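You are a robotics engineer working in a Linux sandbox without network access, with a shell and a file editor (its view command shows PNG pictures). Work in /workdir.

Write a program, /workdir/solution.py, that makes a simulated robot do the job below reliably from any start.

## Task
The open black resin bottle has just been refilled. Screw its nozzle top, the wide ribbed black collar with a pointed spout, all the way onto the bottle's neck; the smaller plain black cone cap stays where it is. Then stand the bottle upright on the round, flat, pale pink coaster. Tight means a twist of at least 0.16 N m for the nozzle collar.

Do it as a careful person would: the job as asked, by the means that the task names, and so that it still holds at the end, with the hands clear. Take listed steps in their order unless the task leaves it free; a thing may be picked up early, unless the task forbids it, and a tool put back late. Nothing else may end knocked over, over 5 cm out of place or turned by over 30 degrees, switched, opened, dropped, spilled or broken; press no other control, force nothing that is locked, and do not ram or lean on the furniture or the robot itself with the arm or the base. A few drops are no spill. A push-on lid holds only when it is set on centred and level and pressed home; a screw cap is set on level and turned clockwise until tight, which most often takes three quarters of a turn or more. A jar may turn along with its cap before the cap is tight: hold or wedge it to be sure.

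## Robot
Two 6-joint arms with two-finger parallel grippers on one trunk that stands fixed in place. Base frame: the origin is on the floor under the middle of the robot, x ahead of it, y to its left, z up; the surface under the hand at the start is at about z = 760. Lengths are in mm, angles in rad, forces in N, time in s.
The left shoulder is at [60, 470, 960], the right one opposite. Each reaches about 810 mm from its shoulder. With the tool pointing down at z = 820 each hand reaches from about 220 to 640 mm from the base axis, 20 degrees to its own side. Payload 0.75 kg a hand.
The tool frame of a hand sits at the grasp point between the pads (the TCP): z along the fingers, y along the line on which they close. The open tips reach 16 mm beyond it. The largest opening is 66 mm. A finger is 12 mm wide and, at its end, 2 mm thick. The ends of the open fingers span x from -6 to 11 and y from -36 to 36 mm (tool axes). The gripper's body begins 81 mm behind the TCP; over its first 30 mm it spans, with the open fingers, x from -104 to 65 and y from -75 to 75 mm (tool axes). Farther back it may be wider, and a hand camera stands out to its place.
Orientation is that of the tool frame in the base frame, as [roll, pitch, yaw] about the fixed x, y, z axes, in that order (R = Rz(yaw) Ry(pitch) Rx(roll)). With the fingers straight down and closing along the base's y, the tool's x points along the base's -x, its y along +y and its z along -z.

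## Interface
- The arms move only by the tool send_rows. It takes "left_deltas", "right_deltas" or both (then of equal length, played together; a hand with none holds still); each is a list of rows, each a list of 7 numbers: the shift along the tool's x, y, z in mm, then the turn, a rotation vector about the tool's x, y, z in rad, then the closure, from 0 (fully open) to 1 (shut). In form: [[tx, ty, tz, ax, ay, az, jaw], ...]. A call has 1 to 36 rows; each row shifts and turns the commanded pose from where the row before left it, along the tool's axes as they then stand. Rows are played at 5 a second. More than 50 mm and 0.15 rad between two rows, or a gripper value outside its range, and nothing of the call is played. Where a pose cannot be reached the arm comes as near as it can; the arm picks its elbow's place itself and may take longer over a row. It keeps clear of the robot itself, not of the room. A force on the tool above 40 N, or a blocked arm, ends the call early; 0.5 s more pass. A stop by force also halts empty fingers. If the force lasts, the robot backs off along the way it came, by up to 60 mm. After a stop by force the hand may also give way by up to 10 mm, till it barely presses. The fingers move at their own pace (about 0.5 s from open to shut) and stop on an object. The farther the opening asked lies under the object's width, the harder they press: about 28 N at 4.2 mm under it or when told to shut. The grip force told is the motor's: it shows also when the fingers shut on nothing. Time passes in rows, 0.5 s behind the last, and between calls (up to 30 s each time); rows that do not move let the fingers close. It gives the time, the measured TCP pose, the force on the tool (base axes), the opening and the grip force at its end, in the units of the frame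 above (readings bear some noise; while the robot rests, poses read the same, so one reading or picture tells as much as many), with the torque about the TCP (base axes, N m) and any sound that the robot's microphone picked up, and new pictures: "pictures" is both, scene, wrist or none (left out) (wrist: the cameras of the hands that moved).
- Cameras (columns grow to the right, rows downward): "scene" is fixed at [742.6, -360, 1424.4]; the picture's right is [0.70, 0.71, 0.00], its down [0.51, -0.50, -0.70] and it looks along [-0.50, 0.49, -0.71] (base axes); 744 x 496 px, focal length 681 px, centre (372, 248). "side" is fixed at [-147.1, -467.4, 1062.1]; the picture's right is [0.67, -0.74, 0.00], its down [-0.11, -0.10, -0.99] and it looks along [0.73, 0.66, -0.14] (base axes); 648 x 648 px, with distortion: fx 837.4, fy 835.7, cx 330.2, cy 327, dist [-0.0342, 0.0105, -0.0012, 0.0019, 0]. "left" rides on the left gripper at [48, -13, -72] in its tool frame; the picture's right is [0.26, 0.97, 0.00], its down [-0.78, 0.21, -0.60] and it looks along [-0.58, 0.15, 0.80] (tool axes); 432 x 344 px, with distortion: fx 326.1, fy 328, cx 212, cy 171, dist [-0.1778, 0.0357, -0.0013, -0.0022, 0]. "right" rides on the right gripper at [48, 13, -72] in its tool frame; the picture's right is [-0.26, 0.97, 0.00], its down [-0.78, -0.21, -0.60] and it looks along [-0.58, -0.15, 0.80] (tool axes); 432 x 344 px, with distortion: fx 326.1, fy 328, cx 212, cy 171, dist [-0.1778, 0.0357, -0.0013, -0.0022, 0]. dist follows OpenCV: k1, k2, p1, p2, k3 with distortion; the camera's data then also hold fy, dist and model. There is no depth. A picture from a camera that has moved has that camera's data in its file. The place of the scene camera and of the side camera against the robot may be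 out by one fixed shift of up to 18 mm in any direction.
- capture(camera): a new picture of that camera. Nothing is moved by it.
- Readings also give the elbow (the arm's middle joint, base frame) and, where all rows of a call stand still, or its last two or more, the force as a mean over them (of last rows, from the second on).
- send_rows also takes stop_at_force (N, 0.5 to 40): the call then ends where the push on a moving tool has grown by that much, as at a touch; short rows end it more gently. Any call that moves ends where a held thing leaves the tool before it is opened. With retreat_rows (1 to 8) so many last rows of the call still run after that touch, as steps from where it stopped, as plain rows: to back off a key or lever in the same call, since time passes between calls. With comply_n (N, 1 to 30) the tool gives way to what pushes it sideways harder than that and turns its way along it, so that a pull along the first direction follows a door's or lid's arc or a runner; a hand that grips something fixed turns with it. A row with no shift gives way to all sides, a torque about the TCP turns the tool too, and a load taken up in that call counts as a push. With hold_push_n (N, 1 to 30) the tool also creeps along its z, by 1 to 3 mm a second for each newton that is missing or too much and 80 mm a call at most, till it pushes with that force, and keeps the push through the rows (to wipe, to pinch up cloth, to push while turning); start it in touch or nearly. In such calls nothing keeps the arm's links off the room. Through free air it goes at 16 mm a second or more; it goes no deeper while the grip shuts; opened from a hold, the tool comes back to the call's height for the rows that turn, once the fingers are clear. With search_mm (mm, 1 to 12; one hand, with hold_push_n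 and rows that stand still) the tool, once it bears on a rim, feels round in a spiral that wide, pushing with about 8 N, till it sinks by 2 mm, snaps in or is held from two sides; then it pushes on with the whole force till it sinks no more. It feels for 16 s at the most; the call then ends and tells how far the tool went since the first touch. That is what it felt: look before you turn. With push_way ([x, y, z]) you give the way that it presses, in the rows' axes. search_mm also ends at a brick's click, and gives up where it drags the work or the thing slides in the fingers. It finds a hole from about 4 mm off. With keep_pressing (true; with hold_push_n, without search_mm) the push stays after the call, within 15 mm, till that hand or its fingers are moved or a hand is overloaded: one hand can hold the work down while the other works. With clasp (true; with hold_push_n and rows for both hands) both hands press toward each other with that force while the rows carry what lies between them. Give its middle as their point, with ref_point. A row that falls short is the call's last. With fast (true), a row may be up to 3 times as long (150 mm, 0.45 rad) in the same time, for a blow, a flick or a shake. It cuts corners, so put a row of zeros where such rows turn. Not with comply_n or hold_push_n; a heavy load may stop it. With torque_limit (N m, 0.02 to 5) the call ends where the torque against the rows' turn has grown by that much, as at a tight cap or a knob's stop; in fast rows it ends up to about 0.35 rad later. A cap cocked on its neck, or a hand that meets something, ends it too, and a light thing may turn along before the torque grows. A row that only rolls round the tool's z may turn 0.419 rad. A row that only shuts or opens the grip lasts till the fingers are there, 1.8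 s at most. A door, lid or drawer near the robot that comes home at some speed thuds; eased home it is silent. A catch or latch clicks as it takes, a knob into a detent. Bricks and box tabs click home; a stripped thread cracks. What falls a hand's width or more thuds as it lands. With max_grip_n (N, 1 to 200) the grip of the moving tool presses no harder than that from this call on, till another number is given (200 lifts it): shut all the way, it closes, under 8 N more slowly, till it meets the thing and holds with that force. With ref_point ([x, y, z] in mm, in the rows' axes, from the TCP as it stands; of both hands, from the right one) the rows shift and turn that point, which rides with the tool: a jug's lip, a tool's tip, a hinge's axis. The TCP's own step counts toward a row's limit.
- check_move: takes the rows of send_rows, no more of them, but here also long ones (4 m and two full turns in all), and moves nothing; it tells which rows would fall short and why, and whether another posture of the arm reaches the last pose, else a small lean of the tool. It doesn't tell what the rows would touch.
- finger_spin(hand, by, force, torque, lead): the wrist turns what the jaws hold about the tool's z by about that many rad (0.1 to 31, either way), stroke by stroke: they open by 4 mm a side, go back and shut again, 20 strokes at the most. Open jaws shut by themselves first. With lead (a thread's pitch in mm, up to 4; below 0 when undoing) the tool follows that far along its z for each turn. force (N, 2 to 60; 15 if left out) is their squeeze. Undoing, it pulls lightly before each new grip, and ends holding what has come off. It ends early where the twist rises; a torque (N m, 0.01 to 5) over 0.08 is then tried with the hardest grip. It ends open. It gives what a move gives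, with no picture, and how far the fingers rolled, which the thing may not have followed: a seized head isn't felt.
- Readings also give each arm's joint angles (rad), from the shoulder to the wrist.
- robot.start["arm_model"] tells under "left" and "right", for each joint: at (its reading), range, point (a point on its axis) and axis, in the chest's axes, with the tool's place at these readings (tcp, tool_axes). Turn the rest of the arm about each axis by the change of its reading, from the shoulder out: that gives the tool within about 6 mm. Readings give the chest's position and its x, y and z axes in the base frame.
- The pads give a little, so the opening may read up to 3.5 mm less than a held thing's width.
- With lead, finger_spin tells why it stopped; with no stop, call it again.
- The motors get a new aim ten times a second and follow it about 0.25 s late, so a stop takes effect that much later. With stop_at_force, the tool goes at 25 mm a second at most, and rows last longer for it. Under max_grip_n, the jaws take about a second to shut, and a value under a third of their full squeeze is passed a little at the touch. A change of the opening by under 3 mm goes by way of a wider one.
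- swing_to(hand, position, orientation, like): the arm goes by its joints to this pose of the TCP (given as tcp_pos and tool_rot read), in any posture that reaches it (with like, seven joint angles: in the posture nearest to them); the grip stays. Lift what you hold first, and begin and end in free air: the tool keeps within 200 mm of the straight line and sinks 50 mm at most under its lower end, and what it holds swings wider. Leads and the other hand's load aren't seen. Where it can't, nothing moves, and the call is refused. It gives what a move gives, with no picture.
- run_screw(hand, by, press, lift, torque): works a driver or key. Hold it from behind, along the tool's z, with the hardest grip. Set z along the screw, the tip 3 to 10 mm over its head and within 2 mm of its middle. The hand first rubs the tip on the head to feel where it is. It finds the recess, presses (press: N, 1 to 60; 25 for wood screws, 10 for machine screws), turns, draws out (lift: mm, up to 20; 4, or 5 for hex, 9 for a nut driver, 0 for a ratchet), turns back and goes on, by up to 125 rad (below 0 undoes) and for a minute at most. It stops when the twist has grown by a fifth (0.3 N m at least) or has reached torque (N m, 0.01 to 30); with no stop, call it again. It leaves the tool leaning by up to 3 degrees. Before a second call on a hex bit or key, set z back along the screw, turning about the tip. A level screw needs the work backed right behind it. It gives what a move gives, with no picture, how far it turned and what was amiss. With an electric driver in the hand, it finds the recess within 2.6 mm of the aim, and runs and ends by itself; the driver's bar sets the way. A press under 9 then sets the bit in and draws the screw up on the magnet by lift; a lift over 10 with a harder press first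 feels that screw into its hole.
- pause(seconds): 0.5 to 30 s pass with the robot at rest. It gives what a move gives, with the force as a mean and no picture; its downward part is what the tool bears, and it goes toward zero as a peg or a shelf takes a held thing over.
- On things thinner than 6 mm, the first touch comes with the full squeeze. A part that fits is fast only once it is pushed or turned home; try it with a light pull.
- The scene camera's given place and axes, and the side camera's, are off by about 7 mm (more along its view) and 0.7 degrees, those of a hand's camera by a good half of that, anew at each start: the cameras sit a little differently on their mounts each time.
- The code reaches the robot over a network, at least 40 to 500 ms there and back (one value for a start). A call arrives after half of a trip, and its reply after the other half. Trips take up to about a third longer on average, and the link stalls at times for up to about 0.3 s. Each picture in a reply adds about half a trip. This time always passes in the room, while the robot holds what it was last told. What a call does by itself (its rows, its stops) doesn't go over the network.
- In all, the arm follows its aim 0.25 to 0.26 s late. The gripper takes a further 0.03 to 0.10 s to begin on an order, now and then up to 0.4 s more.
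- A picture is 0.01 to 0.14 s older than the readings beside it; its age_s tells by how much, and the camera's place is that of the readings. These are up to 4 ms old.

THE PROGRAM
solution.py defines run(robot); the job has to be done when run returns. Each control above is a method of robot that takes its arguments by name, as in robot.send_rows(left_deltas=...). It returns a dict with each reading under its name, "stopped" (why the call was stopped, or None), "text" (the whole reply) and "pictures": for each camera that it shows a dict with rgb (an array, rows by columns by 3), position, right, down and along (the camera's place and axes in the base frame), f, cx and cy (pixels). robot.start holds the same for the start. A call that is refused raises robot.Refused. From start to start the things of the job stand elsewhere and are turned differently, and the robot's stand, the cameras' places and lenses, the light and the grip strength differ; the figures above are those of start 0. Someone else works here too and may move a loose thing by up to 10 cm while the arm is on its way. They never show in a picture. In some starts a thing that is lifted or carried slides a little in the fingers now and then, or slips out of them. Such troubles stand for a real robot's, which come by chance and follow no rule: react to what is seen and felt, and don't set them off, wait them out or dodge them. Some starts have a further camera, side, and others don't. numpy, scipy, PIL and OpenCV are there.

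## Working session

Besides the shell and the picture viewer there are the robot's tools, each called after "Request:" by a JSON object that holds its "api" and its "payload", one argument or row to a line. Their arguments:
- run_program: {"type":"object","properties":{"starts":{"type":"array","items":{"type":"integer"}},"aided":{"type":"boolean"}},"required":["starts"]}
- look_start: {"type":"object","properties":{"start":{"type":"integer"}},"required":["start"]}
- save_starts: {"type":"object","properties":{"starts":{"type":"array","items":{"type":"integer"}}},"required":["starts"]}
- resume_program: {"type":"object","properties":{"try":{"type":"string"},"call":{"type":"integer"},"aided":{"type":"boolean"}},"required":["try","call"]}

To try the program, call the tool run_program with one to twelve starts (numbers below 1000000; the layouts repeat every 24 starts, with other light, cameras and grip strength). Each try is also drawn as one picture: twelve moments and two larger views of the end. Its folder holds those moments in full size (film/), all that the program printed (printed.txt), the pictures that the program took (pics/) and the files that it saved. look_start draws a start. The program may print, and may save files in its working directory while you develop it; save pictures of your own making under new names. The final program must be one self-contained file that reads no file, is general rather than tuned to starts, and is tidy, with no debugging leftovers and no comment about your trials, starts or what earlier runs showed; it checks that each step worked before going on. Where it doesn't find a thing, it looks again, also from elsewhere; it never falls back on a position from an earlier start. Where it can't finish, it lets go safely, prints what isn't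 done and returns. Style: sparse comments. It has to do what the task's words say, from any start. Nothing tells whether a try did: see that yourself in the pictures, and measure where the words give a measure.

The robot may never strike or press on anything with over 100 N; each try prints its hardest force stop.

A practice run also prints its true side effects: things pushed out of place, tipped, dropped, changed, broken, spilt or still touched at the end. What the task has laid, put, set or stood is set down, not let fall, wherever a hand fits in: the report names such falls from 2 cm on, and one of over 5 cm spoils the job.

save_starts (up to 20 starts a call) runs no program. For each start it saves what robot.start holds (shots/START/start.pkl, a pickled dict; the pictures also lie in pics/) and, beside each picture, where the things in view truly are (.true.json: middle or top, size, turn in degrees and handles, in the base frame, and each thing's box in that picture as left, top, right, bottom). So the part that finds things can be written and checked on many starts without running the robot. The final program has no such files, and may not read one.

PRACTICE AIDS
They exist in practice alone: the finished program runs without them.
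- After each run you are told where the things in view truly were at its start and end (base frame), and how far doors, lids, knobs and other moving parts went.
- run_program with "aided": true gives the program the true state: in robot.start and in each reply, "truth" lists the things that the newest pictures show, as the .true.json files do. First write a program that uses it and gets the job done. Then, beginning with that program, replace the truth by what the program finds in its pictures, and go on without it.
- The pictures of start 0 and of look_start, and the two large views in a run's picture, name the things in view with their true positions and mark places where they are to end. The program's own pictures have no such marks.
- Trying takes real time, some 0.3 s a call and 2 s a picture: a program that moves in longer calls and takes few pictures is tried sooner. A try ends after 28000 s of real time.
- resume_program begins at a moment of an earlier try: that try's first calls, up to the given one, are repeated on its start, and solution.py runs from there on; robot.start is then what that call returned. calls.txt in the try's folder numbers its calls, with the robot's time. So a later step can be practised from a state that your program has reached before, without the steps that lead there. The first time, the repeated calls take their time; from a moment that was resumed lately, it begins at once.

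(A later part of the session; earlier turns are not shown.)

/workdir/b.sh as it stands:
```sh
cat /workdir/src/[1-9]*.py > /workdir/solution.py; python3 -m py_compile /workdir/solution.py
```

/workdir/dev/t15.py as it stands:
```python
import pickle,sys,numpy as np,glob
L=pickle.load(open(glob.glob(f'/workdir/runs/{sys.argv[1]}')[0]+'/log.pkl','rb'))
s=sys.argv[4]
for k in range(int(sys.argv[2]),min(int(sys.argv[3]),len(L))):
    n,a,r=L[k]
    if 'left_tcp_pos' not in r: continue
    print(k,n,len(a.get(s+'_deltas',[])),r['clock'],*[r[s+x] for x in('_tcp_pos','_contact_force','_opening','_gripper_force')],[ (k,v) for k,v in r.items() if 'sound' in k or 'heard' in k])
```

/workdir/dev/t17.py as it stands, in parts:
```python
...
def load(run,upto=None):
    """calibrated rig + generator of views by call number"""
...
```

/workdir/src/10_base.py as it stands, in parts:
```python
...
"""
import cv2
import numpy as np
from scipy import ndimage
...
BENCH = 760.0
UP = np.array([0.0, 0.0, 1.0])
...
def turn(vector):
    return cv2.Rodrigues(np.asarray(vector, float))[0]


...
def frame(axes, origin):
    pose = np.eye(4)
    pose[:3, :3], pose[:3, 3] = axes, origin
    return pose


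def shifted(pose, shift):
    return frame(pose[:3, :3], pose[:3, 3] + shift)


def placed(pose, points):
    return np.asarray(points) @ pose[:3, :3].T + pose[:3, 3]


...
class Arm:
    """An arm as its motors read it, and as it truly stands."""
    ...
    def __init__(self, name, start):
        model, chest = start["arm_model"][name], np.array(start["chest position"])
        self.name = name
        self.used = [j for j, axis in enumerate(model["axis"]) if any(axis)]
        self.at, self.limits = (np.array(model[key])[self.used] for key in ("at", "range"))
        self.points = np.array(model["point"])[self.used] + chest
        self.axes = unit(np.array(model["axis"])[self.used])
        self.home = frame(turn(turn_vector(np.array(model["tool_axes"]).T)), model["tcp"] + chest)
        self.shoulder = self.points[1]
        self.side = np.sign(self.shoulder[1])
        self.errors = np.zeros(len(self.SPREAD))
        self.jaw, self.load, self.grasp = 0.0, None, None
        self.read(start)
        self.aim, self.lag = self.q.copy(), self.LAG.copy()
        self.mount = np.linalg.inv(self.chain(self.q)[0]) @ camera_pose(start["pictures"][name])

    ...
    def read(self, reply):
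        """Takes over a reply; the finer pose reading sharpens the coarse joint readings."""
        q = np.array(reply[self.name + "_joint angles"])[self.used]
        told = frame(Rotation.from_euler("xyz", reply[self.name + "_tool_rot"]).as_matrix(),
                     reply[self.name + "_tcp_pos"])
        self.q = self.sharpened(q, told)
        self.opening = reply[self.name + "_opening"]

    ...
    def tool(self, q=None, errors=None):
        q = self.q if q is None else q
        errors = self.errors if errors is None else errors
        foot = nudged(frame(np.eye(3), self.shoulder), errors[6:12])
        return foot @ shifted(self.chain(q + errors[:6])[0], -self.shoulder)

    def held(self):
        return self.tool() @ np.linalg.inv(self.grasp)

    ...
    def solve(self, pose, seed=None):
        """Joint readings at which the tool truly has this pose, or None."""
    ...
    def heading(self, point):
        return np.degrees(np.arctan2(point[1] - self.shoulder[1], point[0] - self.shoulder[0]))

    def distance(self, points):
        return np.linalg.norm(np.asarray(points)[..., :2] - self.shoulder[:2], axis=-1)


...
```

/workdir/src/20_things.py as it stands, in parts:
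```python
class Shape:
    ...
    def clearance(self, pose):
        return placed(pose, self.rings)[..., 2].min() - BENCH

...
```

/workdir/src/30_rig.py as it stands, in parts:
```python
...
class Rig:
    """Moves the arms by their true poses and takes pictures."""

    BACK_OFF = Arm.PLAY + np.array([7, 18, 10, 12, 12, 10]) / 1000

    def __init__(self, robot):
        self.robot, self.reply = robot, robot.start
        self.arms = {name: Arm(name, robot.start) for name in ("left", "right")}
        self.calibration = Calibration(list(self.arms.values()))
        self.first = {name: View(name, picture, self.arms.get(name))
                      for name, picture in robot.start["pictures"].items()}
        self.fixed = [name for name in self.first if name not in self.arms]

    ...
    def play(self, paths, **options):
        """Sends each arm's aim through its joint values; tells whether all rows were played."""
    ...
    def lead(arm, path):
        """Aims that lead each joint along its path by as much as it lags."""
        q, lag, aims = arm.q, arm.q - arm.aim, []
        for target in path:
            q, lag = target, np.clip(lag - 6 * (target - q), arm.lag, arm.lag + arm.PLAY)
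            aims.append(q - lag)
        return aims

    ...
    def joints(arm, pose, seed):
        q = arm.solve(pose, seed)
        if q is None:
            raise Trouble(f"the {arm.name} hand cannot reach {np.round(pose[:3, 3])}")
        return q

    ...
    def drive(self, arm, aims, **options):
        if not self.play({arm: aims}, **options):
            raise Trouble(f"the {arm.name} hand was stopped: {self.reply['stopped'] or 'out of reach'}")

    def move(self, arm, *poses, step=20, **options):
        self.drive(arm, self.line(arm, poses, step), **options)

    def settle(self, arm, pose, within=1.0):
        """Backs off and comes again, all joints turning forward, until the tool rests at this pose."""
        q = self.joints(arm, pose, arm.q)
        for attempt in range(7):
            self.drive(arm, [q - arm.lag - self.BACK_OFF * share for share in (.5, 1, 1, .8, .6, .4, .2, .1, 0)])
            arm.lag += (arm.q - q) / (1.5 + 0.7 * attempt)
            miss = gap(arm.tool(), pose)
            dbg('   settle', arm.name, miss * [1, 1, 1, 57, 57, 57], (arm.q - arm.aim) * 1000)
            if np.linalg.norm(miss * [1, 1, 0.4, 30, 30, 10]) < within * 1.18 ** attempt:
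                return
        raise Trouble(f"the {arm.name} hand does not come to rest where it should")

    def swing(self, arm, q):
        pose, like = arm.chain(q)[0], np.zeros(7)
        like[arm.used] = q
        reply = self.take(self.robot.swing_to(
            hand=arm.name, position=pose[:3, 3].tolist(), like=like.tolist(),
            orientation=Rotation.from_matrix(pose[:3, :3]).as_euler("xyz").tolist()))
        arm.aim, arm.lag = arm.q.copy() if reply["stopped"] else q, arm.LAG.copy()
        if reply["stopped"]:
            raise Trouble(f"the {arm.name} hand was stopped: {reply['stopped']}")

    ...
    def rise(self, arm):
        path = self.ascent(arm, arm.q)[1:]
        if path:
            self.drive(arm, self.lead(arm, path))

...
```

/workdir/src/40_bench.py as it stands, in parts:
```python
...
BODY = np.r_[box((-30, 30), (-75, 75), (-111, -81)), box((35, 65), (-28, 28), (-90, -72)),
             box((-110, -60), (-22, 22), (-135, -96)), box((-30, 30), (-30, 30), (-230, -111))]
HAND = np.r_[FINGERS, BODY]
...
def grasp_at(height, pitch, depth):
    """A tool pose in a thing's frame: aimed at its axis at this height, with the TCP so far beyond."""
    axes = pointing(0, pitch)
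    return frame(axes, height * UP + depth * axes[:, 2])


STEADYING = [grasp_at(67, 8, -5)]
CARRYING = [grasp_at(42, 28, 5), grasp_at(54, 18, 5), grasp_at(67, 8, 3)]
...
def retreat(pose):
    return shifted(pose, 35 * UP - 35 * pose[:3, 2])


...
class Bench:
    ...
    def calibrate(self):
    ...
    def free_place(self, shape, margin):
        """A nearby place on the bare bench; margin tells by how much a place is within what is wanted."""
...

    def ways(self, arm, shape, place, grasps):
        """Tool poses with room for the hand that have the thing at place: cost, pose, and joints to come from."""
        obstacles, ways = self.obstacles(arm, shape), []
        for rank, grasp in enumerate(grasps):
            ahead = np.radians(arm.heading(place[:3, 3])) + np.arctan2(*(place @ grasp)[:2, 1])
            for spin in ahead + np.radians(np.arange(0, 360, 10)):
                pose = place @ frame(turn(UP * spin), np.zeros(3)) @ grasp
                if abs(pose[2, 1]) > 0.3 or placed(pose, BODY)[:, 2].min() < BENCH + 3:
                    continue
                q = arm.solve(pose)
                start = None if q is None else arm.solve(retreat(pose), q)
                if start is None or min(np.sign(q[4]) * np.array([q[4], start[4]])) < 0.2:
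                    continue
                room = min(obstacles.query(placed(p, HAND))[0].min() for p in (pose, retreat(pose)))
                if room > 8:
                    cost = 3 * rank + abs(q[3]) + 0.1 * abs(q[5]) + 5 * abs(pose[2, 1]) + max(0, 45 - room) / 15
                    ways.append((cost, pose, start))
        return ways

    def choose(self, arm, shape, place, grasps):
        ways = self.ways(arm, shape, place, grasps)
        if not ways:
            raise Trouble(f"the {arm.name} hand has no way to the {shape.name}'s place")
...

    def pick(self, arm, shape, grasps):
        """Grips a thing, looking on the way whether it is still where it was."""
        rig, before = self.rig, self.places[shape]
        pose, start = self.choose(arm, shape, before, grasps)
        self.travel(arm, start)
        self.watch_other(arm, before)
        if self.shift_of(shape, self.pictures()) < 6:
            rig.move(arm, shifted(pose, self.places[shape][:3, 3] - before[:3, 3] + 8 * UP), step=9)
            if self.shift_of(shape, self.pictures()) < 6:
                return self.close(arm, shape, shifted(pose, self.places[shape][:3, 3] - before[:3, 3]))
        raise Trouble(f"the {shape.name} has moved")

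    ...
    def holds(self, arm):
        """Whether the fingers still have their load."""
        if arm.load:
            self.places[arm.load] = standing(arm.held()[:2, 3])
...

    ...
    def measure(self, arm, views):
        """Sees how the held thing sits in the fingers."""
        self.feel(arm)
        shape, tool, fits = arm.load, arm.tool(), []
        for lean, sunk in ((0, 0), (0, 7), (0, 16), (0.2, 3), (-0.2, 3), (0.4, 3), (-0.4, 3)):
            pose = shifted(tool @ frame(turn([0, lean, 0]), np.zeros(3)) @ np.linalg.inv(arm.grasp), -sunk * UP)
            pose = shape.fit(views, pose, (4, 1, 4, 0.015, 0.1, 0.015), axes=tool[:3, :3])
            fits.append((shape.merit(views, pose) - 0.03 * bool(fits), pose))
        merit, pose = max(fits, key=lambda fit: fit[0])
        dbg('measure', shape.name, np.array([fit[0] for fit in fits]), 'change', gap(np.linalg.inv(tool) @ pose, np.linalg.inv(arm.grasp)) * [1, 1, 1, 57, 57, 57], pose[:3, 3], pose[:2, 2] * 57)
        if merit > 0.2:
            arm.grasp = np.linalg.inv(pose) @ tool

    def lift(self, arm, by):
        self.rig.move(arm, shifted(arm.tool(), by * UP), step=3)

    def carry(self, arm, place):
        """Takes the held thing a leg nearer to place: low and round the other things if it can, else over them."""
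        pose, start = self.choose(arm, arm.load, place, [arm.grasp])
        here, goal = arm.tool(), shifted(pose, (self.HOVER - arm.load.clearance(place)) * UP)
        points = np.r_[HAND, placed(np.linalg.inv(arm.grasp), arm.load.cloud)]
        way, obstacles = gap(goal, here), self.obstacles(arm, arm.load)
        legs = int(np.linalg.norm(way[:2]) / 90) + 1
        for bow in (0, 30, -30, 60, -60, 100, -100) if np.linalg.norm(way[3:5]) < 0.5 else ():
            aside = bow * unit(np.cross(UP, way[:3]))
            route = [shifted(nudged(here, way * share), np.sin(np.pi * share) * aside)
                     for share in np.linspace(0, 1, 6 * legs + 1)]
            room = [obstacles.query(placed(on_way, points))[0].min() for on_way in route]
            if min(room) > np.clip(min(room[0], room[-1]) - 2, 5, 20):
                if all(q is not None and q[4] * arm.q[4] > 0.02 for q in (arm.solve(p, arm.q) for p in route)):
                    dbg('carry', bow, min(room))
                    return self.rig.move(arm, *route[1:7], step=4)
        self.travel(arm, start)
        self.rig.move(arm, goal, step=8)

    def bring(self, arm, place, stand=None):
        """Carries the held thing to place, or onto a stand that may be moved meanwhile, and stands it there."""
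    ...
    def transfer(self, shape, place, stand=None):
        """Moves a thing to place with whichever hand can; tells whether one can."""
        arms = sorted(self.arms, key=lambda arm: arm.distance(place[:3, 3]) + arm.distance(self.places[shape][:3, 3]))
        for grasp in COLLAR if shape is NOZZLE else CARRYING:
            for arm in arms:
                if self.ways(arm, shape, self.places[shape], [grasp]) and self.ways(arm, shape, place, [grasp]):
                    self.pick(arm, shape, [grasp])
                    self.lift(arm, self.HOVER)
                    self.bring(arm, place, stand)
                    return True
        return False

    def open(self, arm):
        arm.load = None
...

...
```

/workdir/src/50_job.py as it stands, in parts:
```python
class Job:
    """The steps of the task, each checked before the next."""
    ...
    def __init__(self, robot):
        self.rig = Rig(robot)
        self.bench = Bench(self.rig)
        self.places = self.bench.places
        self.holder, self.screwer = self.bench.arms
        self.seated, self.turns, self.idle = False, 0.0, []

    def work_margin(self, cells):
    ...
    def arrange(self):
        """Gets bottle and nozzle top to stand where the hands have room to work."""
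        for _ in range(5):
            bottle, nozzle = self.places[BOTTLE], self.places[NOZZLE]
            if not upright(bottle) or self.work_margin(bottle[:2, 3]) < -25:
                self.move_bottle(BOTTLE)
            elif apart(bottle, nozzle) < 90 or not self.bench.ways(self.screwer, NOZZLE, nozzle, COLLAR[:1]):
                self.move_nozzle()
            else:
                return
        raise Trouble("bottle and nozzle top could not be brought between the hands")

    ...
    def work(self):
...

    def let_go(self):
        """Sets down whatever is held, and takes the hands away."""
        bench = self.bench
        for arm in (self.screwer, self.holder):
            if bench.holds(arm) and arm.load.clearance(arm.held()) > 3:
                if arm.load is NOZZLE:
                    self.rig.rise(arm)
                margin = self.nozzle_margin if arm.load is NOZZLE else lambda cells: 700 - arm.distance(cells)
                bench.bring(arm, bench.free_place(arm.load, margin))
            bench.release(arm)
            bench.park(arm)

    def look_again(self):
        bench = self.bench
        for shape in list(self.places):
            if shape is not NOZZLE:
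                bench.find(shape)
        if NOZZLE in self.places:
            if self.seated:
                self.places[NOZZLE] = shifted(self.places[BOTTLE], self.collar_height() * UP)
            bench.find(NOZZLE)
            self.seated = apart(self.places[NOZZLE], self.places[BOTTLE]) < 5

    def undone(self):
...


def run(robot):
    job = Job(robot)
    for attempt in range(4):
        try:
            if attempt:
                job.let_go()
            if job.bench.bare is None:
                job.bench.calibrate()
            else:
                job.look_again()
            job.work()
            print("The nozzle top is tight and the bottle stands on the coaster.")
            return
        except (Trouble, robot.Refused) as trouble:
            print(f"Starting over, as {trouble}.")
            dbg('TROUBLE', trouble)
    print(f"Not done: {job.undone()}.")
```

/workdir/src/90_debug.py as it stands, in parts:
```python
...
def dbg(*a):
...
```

```bash
cd /workdir && grep -v "screw\|settle" runs/017_start8/debug.txt | cut -c1-260 | sed -n 1,140p
```

```text
  #1 TRUE resin bottle [354.0, 49.0, 811.0] 70.0 0 [760.0, 863.0]
  #1 TRUE resin coaster [513.0, 230.0, 763.0] -45.0 0 [760.0, 766.0]
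  #1 TRUE nozzle collar [500.0, -70.0, 794.0] -90.0 0 [760.0, 828.0]
#18 ties [7, 7]
#18 track bottle 0 False
#18 search bottle 4.647579031039739 (array([353.91,  49.56, 760.  ]), array([ 0., -0.,  1.]), array([0.52, 0.  , 0.91, 0.03, 0.75, 0.  , 0.35, 0.  ]))
#18 track nozzle top 0 False
#18 search nozzle top 8.326169542352487 (array([499.71, -69.99, 760.  ]), array([-0.,  0.,  1.]), array([1.  , 0.  , 0.95, 0.  , 0.96, 0.  , 0.75, 0.16]))
#18 track coaster 0 False
#18 search coaster 9.466666666666667 (array([513.94, 229.57, 760.  ]), array([-0., -0.,  1.]), array([0.6 , 0.  , 0.97, 0.  , 0.62, 0.  , 0.47, 0.  ]))
#18 free place [ 387. -135.] 0.11105376044073978
#18 choose bottle 15 (np.float64(0.01146552717144264), array([ 1.05,  0.55,  1.93,  0.01, -0.44, -0.03]))
#26 track bottle 2.908392111055744 (array([354.06,  49.48, 760.  ]), array([0., 0., 1.]), array([0.84, 0.  , 0.42, 0.03, 0.73, 0.01, 0.98, 0.  ]))
#31 track bottle 2.138928761297182 (array([354.04,  49.3 , 760.  ]), array([0., 0., 1.]), array([0.54, 0.  , 0.35, 0.05, 0.59, 0.  , 0.76, 0.  ]))
#34 closed bottle 38.1 25.7
  #35 TRUE resin bottle [353.0, 48.0, 823.0] 70.0 1 [771.0, 874.0]
  #37 TRUE resin bottle [353.0, 48.0, 823.0] 70.0 1 [771.0, 875.0]
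  #38 TRUE resin bottle [352.0, 48.0, 823.0] 70.0 1 [771.0, 875.0]
#41 measure bottle [1.75 1.71 0.86 1.71 1.49 0.08 0.06] change [ 0.4   0.18 -0.24  0.03  0.1  -0.06] [352.03  47.66 771.3 ] [0.38 0.79]
#41 choose bottle 23 (np.float64(0.01391651099431746), array([ 0.79,  0.33,  2.44,  0.  , -0.72, -0.03]))
#41 carry 0 75.07536074545787
  #42 TRUE resin bottle [363.0, -13.0, 823.0] 65.0 1 [771.0, 875.0]
  #44 TRUE resin bottle [363.0, -13.0, 823.0] 65.0 1 [772.0, 875.0]
  #46 TRUE resin bottle [363.0, -14.0, 824.0] 65.0 1 [772.0, 875.0]
  #47 TRUE resin bottle [363.0, -14.0, 824.0] 65.0 1 [772.0, 876.0]
#48 measure bottle [ 1.61  1.56  0.85  1.57  1.07 -0.41  0.16] change [-0.1  -0.33  0.27  0.02 -0.19 -0.02] [362.93 -13.58 771.66] [0.1  0.55]
#48 choose bottle 23 (np.float64(0.01645269186735352), array([ 0.79,  0.33,  2.43,  0.  , -0.71, -0.03]))
#48 carry 0 75.6285460460261
  #49 TRUE resin bottle [376.0, -74.0, 826.0] 60.0 0 [774.0, 877.0]
  #50 TRUE resin bottle [376.0, -74.0, 826.0] 60.0 0 [775.0, 878.0]
  #53 TRUE resin bottle [376.0, -74.0, 827.0] 60.0 0 [775.0, 878.0]
#55 measure bottle [ 1.7   1.68  0.84  1.63  0.41 -0.29 -0.25] change [-0.17  0.1   0.04 -0.01  0.15  0.07] [375.07 -73.88 774.66] [0.18 0.19]
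#55 choose bottle 23 (np.float64(0.012176044228085272), array([ 0.79,  0.33,  2.44,  0.  , -0.72, -0.03]))
#55 carry 0 75.92337623954376
  #56 TRUE resin bottle [387.0, -133.0, 827.0] 55.0 0 [776.0, 879.0]
  #57 TRUE resin bottle [387.0, -133.0, 828.0] 55.0 0 [776.0, 879.0]
  #60 TRUE resin bottle [387.0, -133.0, 828.0] 55.0 0 [776.0, 880.0]
#62 measure bottle [ 1.78  1.77  0.81  1.72  1.19 -0.75 -0.27] change [-0.22 -0.11 -0.03  0.06 -0.04 -0.02] [ 386.76 -132.85  776.14] [-0.06 -0.2 ]
#62 choose bottle 23 (np.float64(0.015756664469168742), array([ 0.79,  0.33,  2.44,  0.  , -0.71, -0.03]))
  #63 TRUE resin bottle [388.0, -134.0, 815.0] 54.0 0 [764.0, 867.0]
  #64 TRUE resin bottle [386.0, -134.0, 814.0] 55.0 0 [762.0, 865.0]
#64    lower [ 385.4  -133.89  762.27] [-0.58  5.49 -3.22 -6.36  3.44 -1.01]
  #65 TRUE resin bottle [386.0, -135.0, 812.0] 55.0 1 [760.0, 863.0]
#65    lower [ 384.58 -134.86  760.27] [-0.87  4.54 -2.13 -6.84  4.5  -1.14]
  #66 TRUE resin bottle [386.0, -135.0, 812.0] 55.0 0 [760.0, 863.0]
#66    lower [ 384.88 -134.81  760.09] [ 0.89  2.51 -2.18  0.91 -0.45 -1.65]
  #67 TRUE resin bottle [386.0, -135.0, 811.0] 55.0 0 [760.0, 863.0]
#70 choose bottle 9 (np.float64(0.018616724857540422), array([ 1.06,  0.8 ,  1.63,  0.02, -0.69,  0.01]))
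#80 track bottle 2.436817021681908 (array([ 384.99, -134.7 ,  760.  ]), array([-0., -0.,  1.]), array([0.37, 0.04, 0.82, 0.  , 0.53, 0.06, 0.91, 0.  ]))
#85 track bottle 2.149920607777995 (array([ 385.04, -134.71,  760.  ]), array([-0., -0.,  1.]), array([0.42, 0.1 , 0.72, 0.  , 0.54, 0.06, 0.78, 0.  ]))
  #87 TRUE resin bottle [385.0, -135.0, 811.0] 54.0 0 [760.0, 863.0]
#87 closed bottle 39.8 25.9
#91 measure bottle [ 2.21  2.18  0.46  2.12  2.14 -0.9  -1.31] change [ 0.27  0.54 -0.14  0.01  0.19  0.19] [ 384.86 -134.6   759.72] [-0.03 -0.24]
#91 choose nozzle top 34 (np.float64(1.5446150493455022), array([0.73, 1.07, 0.5 , 0.02, 1.56, 0.65]))
#97 track nozzle top 2.331494360196186 (array([499.95, -70.12, 760.  ]), array([0., 0., 1.]), array([0.  , 0.  , 0.84, 0.  , 0.55, 0.03, 0.99, 0.  ]))
#102 track nozzle top 1.483531746031746 (array([499.84, -69.82, 760.  ]), array([0., 0., 1.]), array([0.  , 0.  , 0.79, 0.  , 0.26, 0.  , 0.43, 0.  ]))
  #103 TRUE resin bottle [385.0, -136.0, 811.0] 54.0 0 [760.0, 863.0]
#107 closed nozzle top 27.7 32.8
  #108 TRUE nozzle collar [501.0, -69.0, 817.0] -90.0 0 [783.0, 851.0]
#109 measure nozzle top [0.66 0.62 0.63 0.63 0.62 0.63 0.64] change [ 0.65 -0.08 -0.62  0.13 -0.4   0.  ] [500.61 -68.73 783.57] [-0.54  0.12]
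  #110 TRUE nozzle collar [514.0, -57.0, 981.0] -89.0 16 [942.0, 1019.0]
  #111 TRUE nozzle collar [410.0, -167.0, 973.0] -136.0 14 [937.0, 1010.0]
  #112 TRUE nozzle collar [409.0, -170.0, 915.0] -137.0 7 [879.0, 950.0]
  #113 TRUE nozzle collar [409.0, -170.0, 914.0] -137.0 7 [879.0, 950.0]
#113 measure nozzle top [0.68 0.65 0.28 0.65 0.65 0.65 0.15] change [-0.22  0.04  0.28  0.09 -0.11  0.  ] [ 410.83 -166.04  881.19] [-4.68 -4.83]
  #114 TRUE nozzle collar [382.0, -141.0, 918.0] -137.0 7 [882.0, 954.0]
  #115 TRUE nozzle collar [380.0, -141.0, 903.0] -137.0 7 [867.0, 938.0]
  #116 TRUE nozzle collar [380.0, -141.0, 902.0] -137.0 7 [867.0, 938.0]
  #117 TRUE resin bottle [386.0, -135.0, 811.0] 54.0 0 [760.0, 863.0]
  #117 TRUE nozzle collar [387.0, -134.0, 888.0] -138.0 0 [854.0, 922.0]
#117 seat [1.14 0.13 0.92] [0.37 1.04] [ 1.17 -4.13 -7.21  0.23 10.09  2.29]
  #118 TRUE resin bottle [386.0, -135.0, 811.0] 53.0 0 [760.0, 863.0]
  #118 TRUE nozzle collar [386.0, -135.0, 888.0] -138.0 0 [854.0, 922.0]
  #120 TRUE resin bottle [385.0, -135.0, 811.0] 53.0 0 [760.0, 863.0]
  #120 TRUE nozzle collar [385.0, -135.0, 888.0] -138.0 0 [854.0, 922.0]
  #126 TRUE nozzle collar [385.0, -135.0, 888.0] -137.0 0 [854.0, 922.0]
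  #127 TRUE nozzle collar [385.0, -135.0, 888.0] -140.0 0 [854.0, 922.0]
  #128 TRUE nozzle collar [385.0, -135.0, 888.0] -143.0 0 [854.0, 922.0]
  #129 TRUE nozzle collar [385.0, -135.0, 888.0] -146.0 0 [854.0, 922.0]
  #130 TRUE resin bottle [383.0, -136.0, 812.0] 53.0 1 [760.0, 864.0]
  #130 TRUE nozzle collar [384.0, -135.0, 885.0] -40.0 1 [851.0, 920.0]
  #131 TRUE resin bottle [384.0, -135.0, 812.0] 53.0 1 [760.0, 864.0]
  #131 TRUE nozzle collar [385.0, -134.0, 885.0] -89.0 1 [850.0, 919.0]
  #132 TRUE resin bottle [383.0, -136.0, 812.0] 52.0 0 [760.0, 863.0]
  #132 TRUE nozzle collar [383.0, -135.0, 885.0] -89.0 0 [851.0, 919.0]
  #134 TRUE resin bottle [383.0, -135.0, 812.0] 52.0 0 [760.0, 863.0]
  #143 TRUE resin bottle [383.0, -136.0, 812.0] 52.0 0 [760.0, 863.0]
  #143 TRUE nozzle collar [383.0, -136.0, 885.0] -89.0 0 [851.0, 919.0]
  #144 TRUE nozzle collar [383.0, -136.0, 885.0] -92.0 0 [851.0, 919.0]
  #145 TRUE nozzle collar [383.0, -136.0, 885.0] -95.0 0 [850.0, 919.0]
  #146 TRUE nozzle collar [383.0, -136.0, 884.0] -97.0 0 [850.0, 919.0]
  #147 send_rows 293.2 {'stopped': 'stopped in row 33 (right hand): the torque grew by the amount asked; the commanded pose is now the measured one'}
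  #147 TRUE resin bottle [380.0, -136.0, 812.0] 47.0 1 [760.0, 864.0]
  #147 TRUE nozzle collar [381.0, -135.0, 882.0] 38.0 1 [848.0, 917.0]
  #148 TRUE resin bottle [381.0, -136.0, 812.0] 47.0 1 [760.0, 864.0]
  #149 TRUE resin bottle [380.0, -136.0, 812.0] 47.0 1 [760.0, 864.0]
  #149 TRUE nozzle collar [381.0, -135.0, 882.0] 36.0 1 [848.0, 917.0]
  #150 TRUE resin bottle [381.0, -136.0, 812.0] 45.0 1 [760.0, 864.0]
  #150 TRUE nozzle collar [381.0, -135.0, 882.0] 34.0 1 [848.0, 917.0]
#150 TIGHT after 1.52 turns [0.15 0.33 0.54] [0.0, 0.02, 0.0, -0.03, 0.01, 0.0]
  #156 TRUE resin bottle [380.0, -137.0, 811.0] 45.0 0 [760.0, 863.0]
  #156 TRUE nozzle collar [380.0, -137.0, 882.0] 34.0 0 [848.0, 916.0]
#161 off centre 387.50001955703664
#161 choose closed bottle 8 (np.float64(0.9935393155225093), array([ 0.99,  0.78,  1.45, -0.92, -0.25,  0.81]))
#169 track closed bottle 2.45124673466058 (array([ 379.74, -136.7 ,  760.  ]), array([-0., -0.,  1.]), array([0.64, 0.02, 0.76, 0.01, 0.49, 0.02, 0.68, 0.  ]))
#174 track closed bottle 1.8643764704775543 (array([ 379.91, -136.68,  760.  ]), array([ 0., -0.,  1.]), array([0.15, 0.  , 0.66, 0.02, 0.44, 0.  , 0.67, 0.  ]))
  #177 TRUE resin bottle [381.0, -137.0, 812.0] 45.0 0 [760.0, 863.0]
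  #177 TRUE nozzle collar [381.0, -137.0, 882.0] 34.0 0 [848.0, 916.0]
#177 closed closed bottle 38.1 25.5
  #178 TRUE resin bottle [380.0, -137.0, 817.0] 45.0 1 [765.0, 868.0]
  #178 TRUE nozzle collar [380.0, -137.0, 887.0] 34.0 1 [853.0, 921.0]
  #179 TRUE resin bottle [380.0, -136.0, 817.0] 45.0 1 [765.0, 869.0]
  #180 TRUE nozzle collar [380.0, -137.0, 887.0] 34.0 1 [853.0, 922.0]
  #182 TRUE nozzle collar [380.0, -137.0, 888.0] 34.0 1 [853.0, 922.0]
  #183 TRUE resin bottle [379.0, -136.0, 817.0] 45.0 1 [766.0, 869.0]
  #183 TRUE nozzle collar [380.0, -137.0, 888.0] 34.0 1 [854.0, 922.0]
  #184 TRUE resin bottle [379.0, -136.0, 818.0] 45.0 1 [766.0, 869.0]
#184 measure closed bottle [ 1.69  1.28  0.67 -0.88 -0.54 -1.1  -0.85] change [-0.27 -0.46  0.31 -0.03  0.06  0.03] [ 378.66 -134.97  765.25] [ 0.49 -0.92]
#184 track coaster 2.033333333333333 (array([514.3 , 229.73, 760.  ]), array([ 0., -0.,  1.]), array([0.  , 0.  , 0.1 , 0.07, 1.  , 0.  , 1.  , 0.  ]))
  #185 TRUE resin bottle [378.0, -135.0, 816.0] 44.0 2 [763.0, 868.0]
  #185 TRUE nozzle collar [379.0, -136.0, 886.0] 34.0 2 [852.0, 921.0]
  #186 TRUE resin bottle [378.0, -135.0, 816.0] 44.0 2 [764.0, 868.0]
  #186 TRUE nozzle collar [379.0, -136.0, 887.0] 34.0 2 [852.0, 921.0]
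  #187 TRUE resin bottle [378.0, -134.0, 816.0] 44.0 2 [764.0, 869.0]
  #189 TRUE resin bottle [378.0, -134.0, 817.0] 44.0 2 [764.0, 869.0]
  #189 TRUE nozzle collar [379.0, -136.0, 887.0] 34.0 2 [853.0, 921.0]
  #190 TRUE resin bottle [378.0, -134.0, 817.0] 44.0 2 [765.0, 869.0]
  #190 TRUE nozzle collar [379.0, -136.0, 888.0] 34.0 2 [853.0, 922.0]
#191 measure closed bottle [ 1.69  1.34  0.73 -1.03 -0.81 -1.04 -0.99] change [-0.27  0.03 -0.24  0.04 -0.05 -0.05] [ 377.03 -132.34  764.74] [ 0.86 -1.64]
#191 track coaster 2.0 (array([514.3 , 229.68, 760.  ]), array([ 0., -0.,  1.]), array([0.  , 0.  , 0.08, 0.08, 1.  , 0.  , 1.  , 0.  ]))
  #192 TRUE resin bottle [377.0, -133.0, 816.0] 44.0 3 [763.0, 868.0]
  #192 TRUE nozzle collar [378.0, -136.0, 886.0] 34.0 3 [851.0, 921.0]
  #193 TRUE nozzle collar [378.0, -136.0, 886.0] 33.0 3 [852.0, 921.0]
  #194 TRUE resin bottle [377.0, -133.0, 816.0] 44.0 3 [763.0, 869.0]
  #194 TRUE nozzle collar [378.0, -136.0, 887.0] 34.0 3 [852.0, 921.0]
  #195 TRUE resin bottle [377.0, -133.0, 816.0] 44.0 3 [764.0, 869.0]
  #196 TRUE nozzle collar [378.0, -135.0, 887.0] 34.0 3 [852.0, 921.0]
  #197 TRUE resin bottle [377.0, -133.0, 817.0] 44.0 3 [764.0, 870.0]
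  #197 TRUE nozzle collar [378.0, -135.0, 887.0] 34.0 3 [853.0, 922.0]
#198 measure closed bottle [ 1.64  1.54  0.54 -0.95 -0.62 -1.09 -0.96] change [ 0.07  0.01  0.13  0.03 -0.04 -0.02] [ 375.23 -129.89  764.57] [ 1.26 -2.39]
```

```bash
cd /workdir/dev && python3 t15.py 017_start8 175 215 left; grep "settle" ../runs/017_start8/debug.txt | cut -c1-200 | sed -n 1,40p; python3 - <<'E'
import pickle,numpy as np
L=pickle.load(open('/workdir/runs/017_start8/log.pkl','rb'))
for k in (177,178,185,192,199):
    n,a,r=L[k]; print(k,n,np.round(a.get('left_deltas'),3).tolist(), r['left_joint angles'])
E
```

```text
175 send_rows 9 335.8 [400.8, -132.3, 798.9] [1.1, -2.3, 3.9] 66.0 0.0 []
176 send_rows 9 338.3 [399.5, -133.3, 800.0] [2.4, -1.5, 3.0] 66.0 0.1 []
177 send_rows 3 340.4 [398.8, -132.7, 797.6] [0.9, -1.3, 4.1] 38.1 25.5 []
178 send_rows 6 342.3 [398.1, -131.5, 802.8] [7.5, -15.6, -15.6] 38.1 25.4 []
179 swing_to 0 343.2 [398.0, -131.4, 802.9] [5.6, -14.0, -15.2] 38.1 25.2 []
180 send_rows 0 344.3 [398.0, -131.3, 803.2] [6.7, -13.3, -15.1] 38.1 25.2 []
185 send_rows 4 350.1 [396.8, -129.5, 802.1] [6.6, -14.8, -16.1] 38.1 24.9 []
186 swing_to 0 351.1 [396.8, -129.5, 802.6] [6.5, -14.2, -16.2] 38.1 25.2 []
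187 send_rows 0 352.2 [396.7, -129.4, 802.5] [6.1, -13.1, -15.4] 38.1 25.2 []
192 send_rows 4 358.2 [395.4, -127.6, 802.2] [6.5, -12.8, -14.6] 38.1 25.5 []
193 swing_to 0 359.1 [395.3, -127.5, 802.4] [6.9, -11.3, -14.1] 38.1 25.4 []
194 send_rows 0 360.2 [395.3, -127.5, 802.7] [6.1, -11.1, -14.6] 38.1 25.2 []
199 send_rows 4 366.3 [394.0, -125.6, 804.2] [6.2, -13.4, -16.0] 38.1 25.2 []
200 swing_to 0 367.3 [393.9, -125.4, 804.3] [6.8, -12.9, -15.5] 38.1 25.0 []
201 send_rows 0 368.4 [394.0, -125.4, 804.6] [5.4, -12.0, -14.3] 38.1 24.9 []
206 send_rows 4 374.4 [392.7, -123.8, 805.2] [7.1, -14.0, -17.0] 38.1 25.4 []
207 swing_to 0 375.3 [392.6, -123.7, 805.3] [6.2, -12.7, -15.7] 38.1 25.5 []
208 send_rows 0 376.5 [392.6, -123.3, 805.2] [3.5, -6.5, -11.9] 38.1 25.7 []
213 send_rows 4 382.1 [391.8, -121.7, 804.3] [6.9, -11.0, -16.2] 38.1 25.3 []
214 swing_to 0 383.0 [391.7, -121.6, 804.5] [6.2, -10.6, -14.8] 38.1 24.7 []
#32    settle right [ 1.31 -0.24  0.67  0.05  0.05 -0.16] [-4.08  2.16  1.55 -1.29 -2.02 -1.76]
#33    settle right [ 0.58  0.25 -0.97 -0.05  0.04  0.05] [-4.64  5.67 -1.35 -5.68 -1.4   0.88]
#63    settle right [ 0.7   1.01 -0.96 -0.11  0.11 -0.24] [-0.79  7.24 -5.34  5.68  3.18 -3.55]
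#86    settle left [ 0.09  0.16 -1.98 -0.08  0.19  0.01] [-2.4   7.72  1.12 -2.55 -6.51  1.39]
#103    settle right [-0.57 -0.77 -2.2  -0.04  0.33 -0.04] [-3.42  6.34  3.8   1.85 -3.3  -4.28]
#104    settle right [-1.65 -0.67 -2.08 -0.32  0.08  0.15] [-0.79  2.64 15.75 -2.56 -8.34 -3.85]
#105    settle right [-1.15 -1.48 -2.78 -0.45  0.52 -0.06] [-2.56 12.64  1.32 -0.58  5.56 -3.48]
#106    settle right [-0.92  0.36 -0.52  0.08  0.02  0.04] [-1.1   3.37 15.47  0.63 -7.84 -3.65]
#115    settle right [ 0.21  1.53  0.67  0.24 -0.   -0.1 ] [-1.1   4.   -0.8   1.59 -4.26 -1.72]
#116    settle right [-0.55  0.05  0.49 -0.23 -0.1   0.2 ] [ 1.24  2.87 -0.27 -4.2  -0.97 -0.76]
#121    settle right [ 1.82  0.3  -1.24 -0.03  0.08 -0.01] [-2.75 10.48 -7.54 -1.   -0.83 -4.2 ]
#122    settle right [ 0.12  0.16 -0.14  0.22  0.    0.1 ] [-3.01  7.22 -2.99  1.78 -5.27 -7.33]
#136    settle right [-1.33 -0.14 -0.62 -0.01 -0.06 -0.22] [-0.16  5.07  2.65 -0.82 -7.91  1.34]
#137    settle right [ 1.31  0.33  0.38  0.04 -0.19  0.1 ] [-1.66  7.21 -3.12 -2.48 -6.89 -2.51]
#138    settle right [-1.2  -1.08 -1.19 -0.16  0.54 -0.14] [-3.07  8.61 -0.31  3.85 -0.86 -3.25]
#139    settle right [ 0.42  0.15  0.48  0.19 -0.11 -0.23] [-2.73  5.54  0.25  1.49 -7.74  0.57]
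#175    settle left [ 2.22  1.54 -1.63  0.11 -0.22  0.36] [ -4.33   5.23   4.61  22.89  -1.99 -29.19]
#176    settle left [ 0.74  0.62 -0.67 -0.03  0.18  0.02] [ -5.82   5.76   3.84   8.04  -5.3  -12.33]
#309    settle left [ 1.1  -0.07 -0.39  0.19  0.01  0.22] [ -2.08   4.53  -1.33   8.12   1.82 -11.41]
#340    settle left [ 0.96 -0.66  0.06 -0.22  0.21  0.09] [-3.43  5.3  -1.73 -6.79 -2.78  6.46]
#384    settle left [1.16 0.08 1.03 0.17 0.14 0.02] [-4.16  1.32 -4.38 -5.66  7.85  2.2 ]
177 send_rows [[0.0, 0.0, -0.0, 0.0, -0.0, 0.0, 1.0], [0.0, 0.0, -0.0, 0.0, -0.0, 0.0, 1.0], [0.0, 0.0, -0.0, 0.0, -0.0, 0.0, 1.0]] [1.009, 0.979, 0.0, 1.251, -0.874, -0.225, 0.778]
178 send_rows [[-24.774, 1.746, -8.621, -0.009, -0.033, 0.008, 1.0], [-2.457, 0.222, -1.321, -0.001, -0.001, -0.0, 1.0], [-2.236, 0.216, -1.254, -0.0, -0.0, -0.0, 1.0], [-2.24, 0.217, -1.253, -0.0, -0.0, -0.0, 1.0], [-2.243, 0.218, -1.252, -0.0, -0.0, -0.0, 1.0], [-2.247, 0.219, -1.251, -0.0, -0.0, -0.0, 1.0]] [1.009, 0.962, 0.0, 1.257, -0.972, -0.213, 0.876]
185 send_rows [[7.055, -0.716, 2.036, 0.004, 0.016, -0.001, 1.0], [-2.258, 0.212, -1.298, -0.0, -0.0, -0.0, 1.0], [-2.261, 0.213, -1.297, -0.0, -0.0, -0.0, 1.0], [-2.266, 0.214, -1.296, -0.0, -0.0, -0.0, 1.0]] [1.009, 0.955, 0.0, 1.265, -1.023, -0.204, 0.925]
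192 send_rows [[8.369, -0.269, 2.025, 0.0, 0.015, -0.0, 1.0], [-2.436, 0.041, -1.405, -0.0, -0.001, -0.0, 1.0], [-2.441, 0.041, -1.404, -0.0, -0.001, -0.0, 1.0], [-2.441, -0.01, -1.404, -0.0, -0.001, 0.0, 1.0]] [1.009, 0.946, 0.0, 1.274, -1.082, -0.197, 0.986]
199 send_rows [[8.172, -0.631, 2.078, 0.002, 0.015, -0.0, 1.0], [-2.533, 0.038, -1.498, -0.0, -0.001, -0.0, 1.0], [-2.539, 0.037, -1.496, -0.0, -0.001, -0.0, 1.0], [-2.545, 0.037, -1.495, -0.0, -0.001, -0.0, 1.0]] [1.009, 0.934, 0.0, 1.285, -1.147, -0.192, 1.049]
```

```bash
cd /workdir && python3 - <<'E'
import re
def sub(f,a,b):
    s=open(f).read(); assert s.count(a)==1,(f,a,s.count(a)); open(f,'w').write(s.replace(a,b))
sub('src/10_base.py','self.aim, self.lag = self.q.copy(), self.LAG.copy()','self.aim, self.lag, self.play = self.q.copy(), self.LAG.copy(), self.PLAY.copy()')
sub('src/10_base.py','import cv2\n','from contextlib import suppress\n\nimport cv2\n')
sub('src/30_rig.py','    BACK_OFF = Arm.PLAY + np.array([7, 18, 10, 12, 12, 10]) / 1000\n','    BACK_OFF = np.array([7, 18, 10, 12, 12, 10]) / 1000\n')
sub('src/30_rig.py','arm.lag, arm.lag + arm.PLAY)','arm.lag, arm.lag + arm.play)')
sub('src/30_rig.py','''        q = self.joints(arm, pose, arm.q)
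        for attempt in range(7):
            self.drive(arm, [q - arm.lag - self.BACK_OFF * share for''','''        q, back = self.joints(arm, pose, arm.q), arm.play + self.BACK_OFF
        for attempt in range(7):
            self.drive(arm, [q - arm.lag - back * share for''')
sub('src/30_rig.py','''        arm.aim, arm.lag = arm.q.copy() if reply["stopped"] else q, arm.LAG.copy()''','''        arm.aim, arm.lag, arm.play = arm.q.copy() if reply["stopped"] else q, arm.LAG.copy(), arm.PLAY.copy()''')
sub('src/40_bench.py','''        self.rig.move(arm, shifted(arm.tool(), by * UP), step=3)
''','''        """Lifts the held thing, and learns from it how far the loaded shoulder lags."""
        goal = shifted(arm.tool(), by * UP)
        for _ in range(3):
            self.rig.move(arm, goal, step=3)
            dbg('   lift', goal[2, 3] - arm.tool()[2, 3], (arm.q - arm.aim - arm.lag) * 1000)
            arm.play[1] = np.clip((arm.q - arm.aim - arm.lag)[1], arm.PLAY[1], 2 * arm.PLAY[1])
            if arm.tool()[2, 3] > goal[2, 3] - 3:
                return
''')
sub('src/40_bench.py','''        arms = sorted(self.arms, key=lambda arm: arm.distance(place[:3, 3]) + arm.distance(self.places[shape][:3, 3]))
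        for grasp in COLLAR if shape is NOZZLE else CARRYING:
            for arm in arms:
                if self.ways(arm, shape, self.places[shape], [grasp]) and self.ways(arm, shape, place, [grasp]):
                    self.pick(arm, shape, [grasp])
                    self.lift(arm, self.HOVER)
                    self.bring(arm, place, stand)
                    return True
        return False
''','''        plans = [(0.4 * rank + sum(self.effort(arm, shape, end, grasp) for end in (self.places[shape], place)), arm, grasp)
                 for rank, grasp in enumerate(COLLAR if shape is NOZZLE else CARRYING) for arm in self.arms]
        effort, arm, grasp = min(plans, key=lambda plan: plan[0])
        dbg('transfer', shape.name, np.array([plan[0] for plan in plans]))
        if effort < np.inf:
            self.pick(arm, shape, grasp)
            self.lift(arm, self.HOVER)
            self.bring(arm, place, stand)
        return effort < np.inf
''')
sub('src/40_bench.py','''    def ways(self, arm, shape, place, grasps):
        """Tool poses with room for the hand that have the thing at place: cost, pose, and joints to come from."""
        obstacles, ways = self.obstacles(arm, shape), []
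        for rank, grasp in enumerate(grasps):
            ahead = np.radians(arm.heading(place[:3, 3])) + np.arctan2(*(place @ grasp)[:2, 1])
            for spin in ahead + np.radians(np.arange(0, 360, 10)):
                pose = place @ frame(turn(UP * spin), np.zeros(3)) @ grasp
                if abs(pose[2, 1]) > 0.3 or placed(pose, BODY)[:, 2].min() < BENCH + 3:
                    continue
                q = arm.solve(pose)
                start = None if q is None else arm.solve(retreat(pose), q)
                if start is None or min(np.sign(q[4]) * np.array([q[4], start[4]])) < 0.2:
                    continue
                room = min(obstacles.query(placed(p, HAND))[0].min() for p in (pose, retreat(pose)))
                if room > 8:
                    cost = 3 * rank + abs(q[3]) + 0.1 * abs(q[5]) + 5 * abs(pose[2, 1]) + max(0, 45 - room) / 15
                    ways.append((cost, pose, start))
        return ways

    def choose(self, arm, shape, place, grasps):
        ways = self.ways(arm, shape, place, grasps)
''','''    def ways(self, arm, shape, place, grasp):
        """Tool poses with room for the hand that have the thing at place: cost, pose, and joints to come from."""
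        obstacles, ways = self.obstacles(arm, shape), []
        ahead = np.radians(arm.heading(place[:3, 3])) + np.arctan2(*(place @ grasp)[:2, 1])
        for spin in ahead + np.radians(np.arange(0, 360, 10)):
            pose = place @ frame(turn(UP * spin), np.zeros(3)) @ grasp
            if abs(pose[2, 1]) > 0.3 or placed(pose, BODY)[:, 2].min() < BENCH + 3:
                continue
            q = arm.solve(pose)
            start = None if q is None else arm.solve(retreat(pose), q)
            if start is None or min(np.sign(q[4]) * np.array([q[4], start[4]])) < 0.2:
                continue
            room = min(obstacles.query(placed(p, HAND))[0].min() for p in (pose, retreat(pose)))
            if room > 8:
                ways.append((abs(q[3]) + 0.1 * abs(q[5]) + 5 * abs(pose[2, 1]) + max(0, 45 - room) / 15, pose, start))
        return ways

    def effort(self, arm, shape, place, grasp):
        costs = [way[0] for way in self.ways(arm, shape, place, grasp)]
        return min(costs, default=np.inf) + arm.distance(place[:3, 3]) / 1000

    def choose(self, arm, shape, place, grasp):
        ways = self.ways(arm, shape, place, grasp)
''')
s=open('src/40_bench.py').read()
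s=s.replace('def pick(self, arm, shape, grasps)','def pick(self, arm, shape, grasp)').replace('self.choose(arm, shape, before, grasps)','self.choose(arm, shape, before, grasp)').replace('[arm.grasp])','arm.grasp)').replace('STEADYING = [grasp_at(67, 8, -5)]','STEADYING = grasp_at(67, 8, -5)')
open('src/40_bench.py','w').write(s)
s=open('src/50_job.py').read()
s=s.replace('COLLAR[:1]','COLLAR[0]')
a=s.index('    def let_go(self):'); b=s.index('    def look_again(self):')
s=s[:a]+'''    def put_away(self, arm):
        if arm.load is NOZZLE:
            self.rig.rise(arm)
        margin = self.nozzle_margin if arm.load is NOZZLE else lambda cells: 700 - arm.distance(cells)
        self.bench.bring(arm, self.bench.free_place(arm.load, margin))

    def put_here(self, arm):
        self.rig.move(arm, shifted(arm.tool(), -arm.load.clearance(arm.held()) * UP), step=3)

    def let_go(self):
        """Sets down whatever is held, on the spot if no free place is reached, and takes the hands away."""
        bench = self.bench
        for arm in (self.screwer, self.holder):
            for put in (self.put_away, self.put_away, self.put_here):
                with suppress(*self.troubles):
                    if bench.holds(arm) and arm.load.clearance(arm.held()) > 3:
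                        put(arm)
            for leave in (bench.release, bench.park):
                with suppress(*self.troubles):
                    leave(arm)

'''+s[b:]
a=s.index('def run(robot):')
s=s[:a]+'''def run(robot):
    job = Job(robot)
    for _ in range(8):
        try:
            if job.bench.bare is None:
                job.bench.calibrate()
            else:
                job.look_again()
            job.work()
            print("The nozzle top is tight and the bottle stands on the coaster.")
            return
        except job.troubles as trouble:
            print(f"Letting go, as {trouble}.")
            dbg('TROUBLE', trouble)
            job.let_go()
    print(f"Not done: {job.undone()}.")
'''
s=s.replace('''        self.holder, self.screwer = self.bench.arms
''','''        self.holder, self.screwer = self.bench.arms
        self.troubles = (Trouble, robot.Refused)
''')
open('src/50_job.py','w').write(s)
E
sh b.sh && echo ok
```

```text
ok
```

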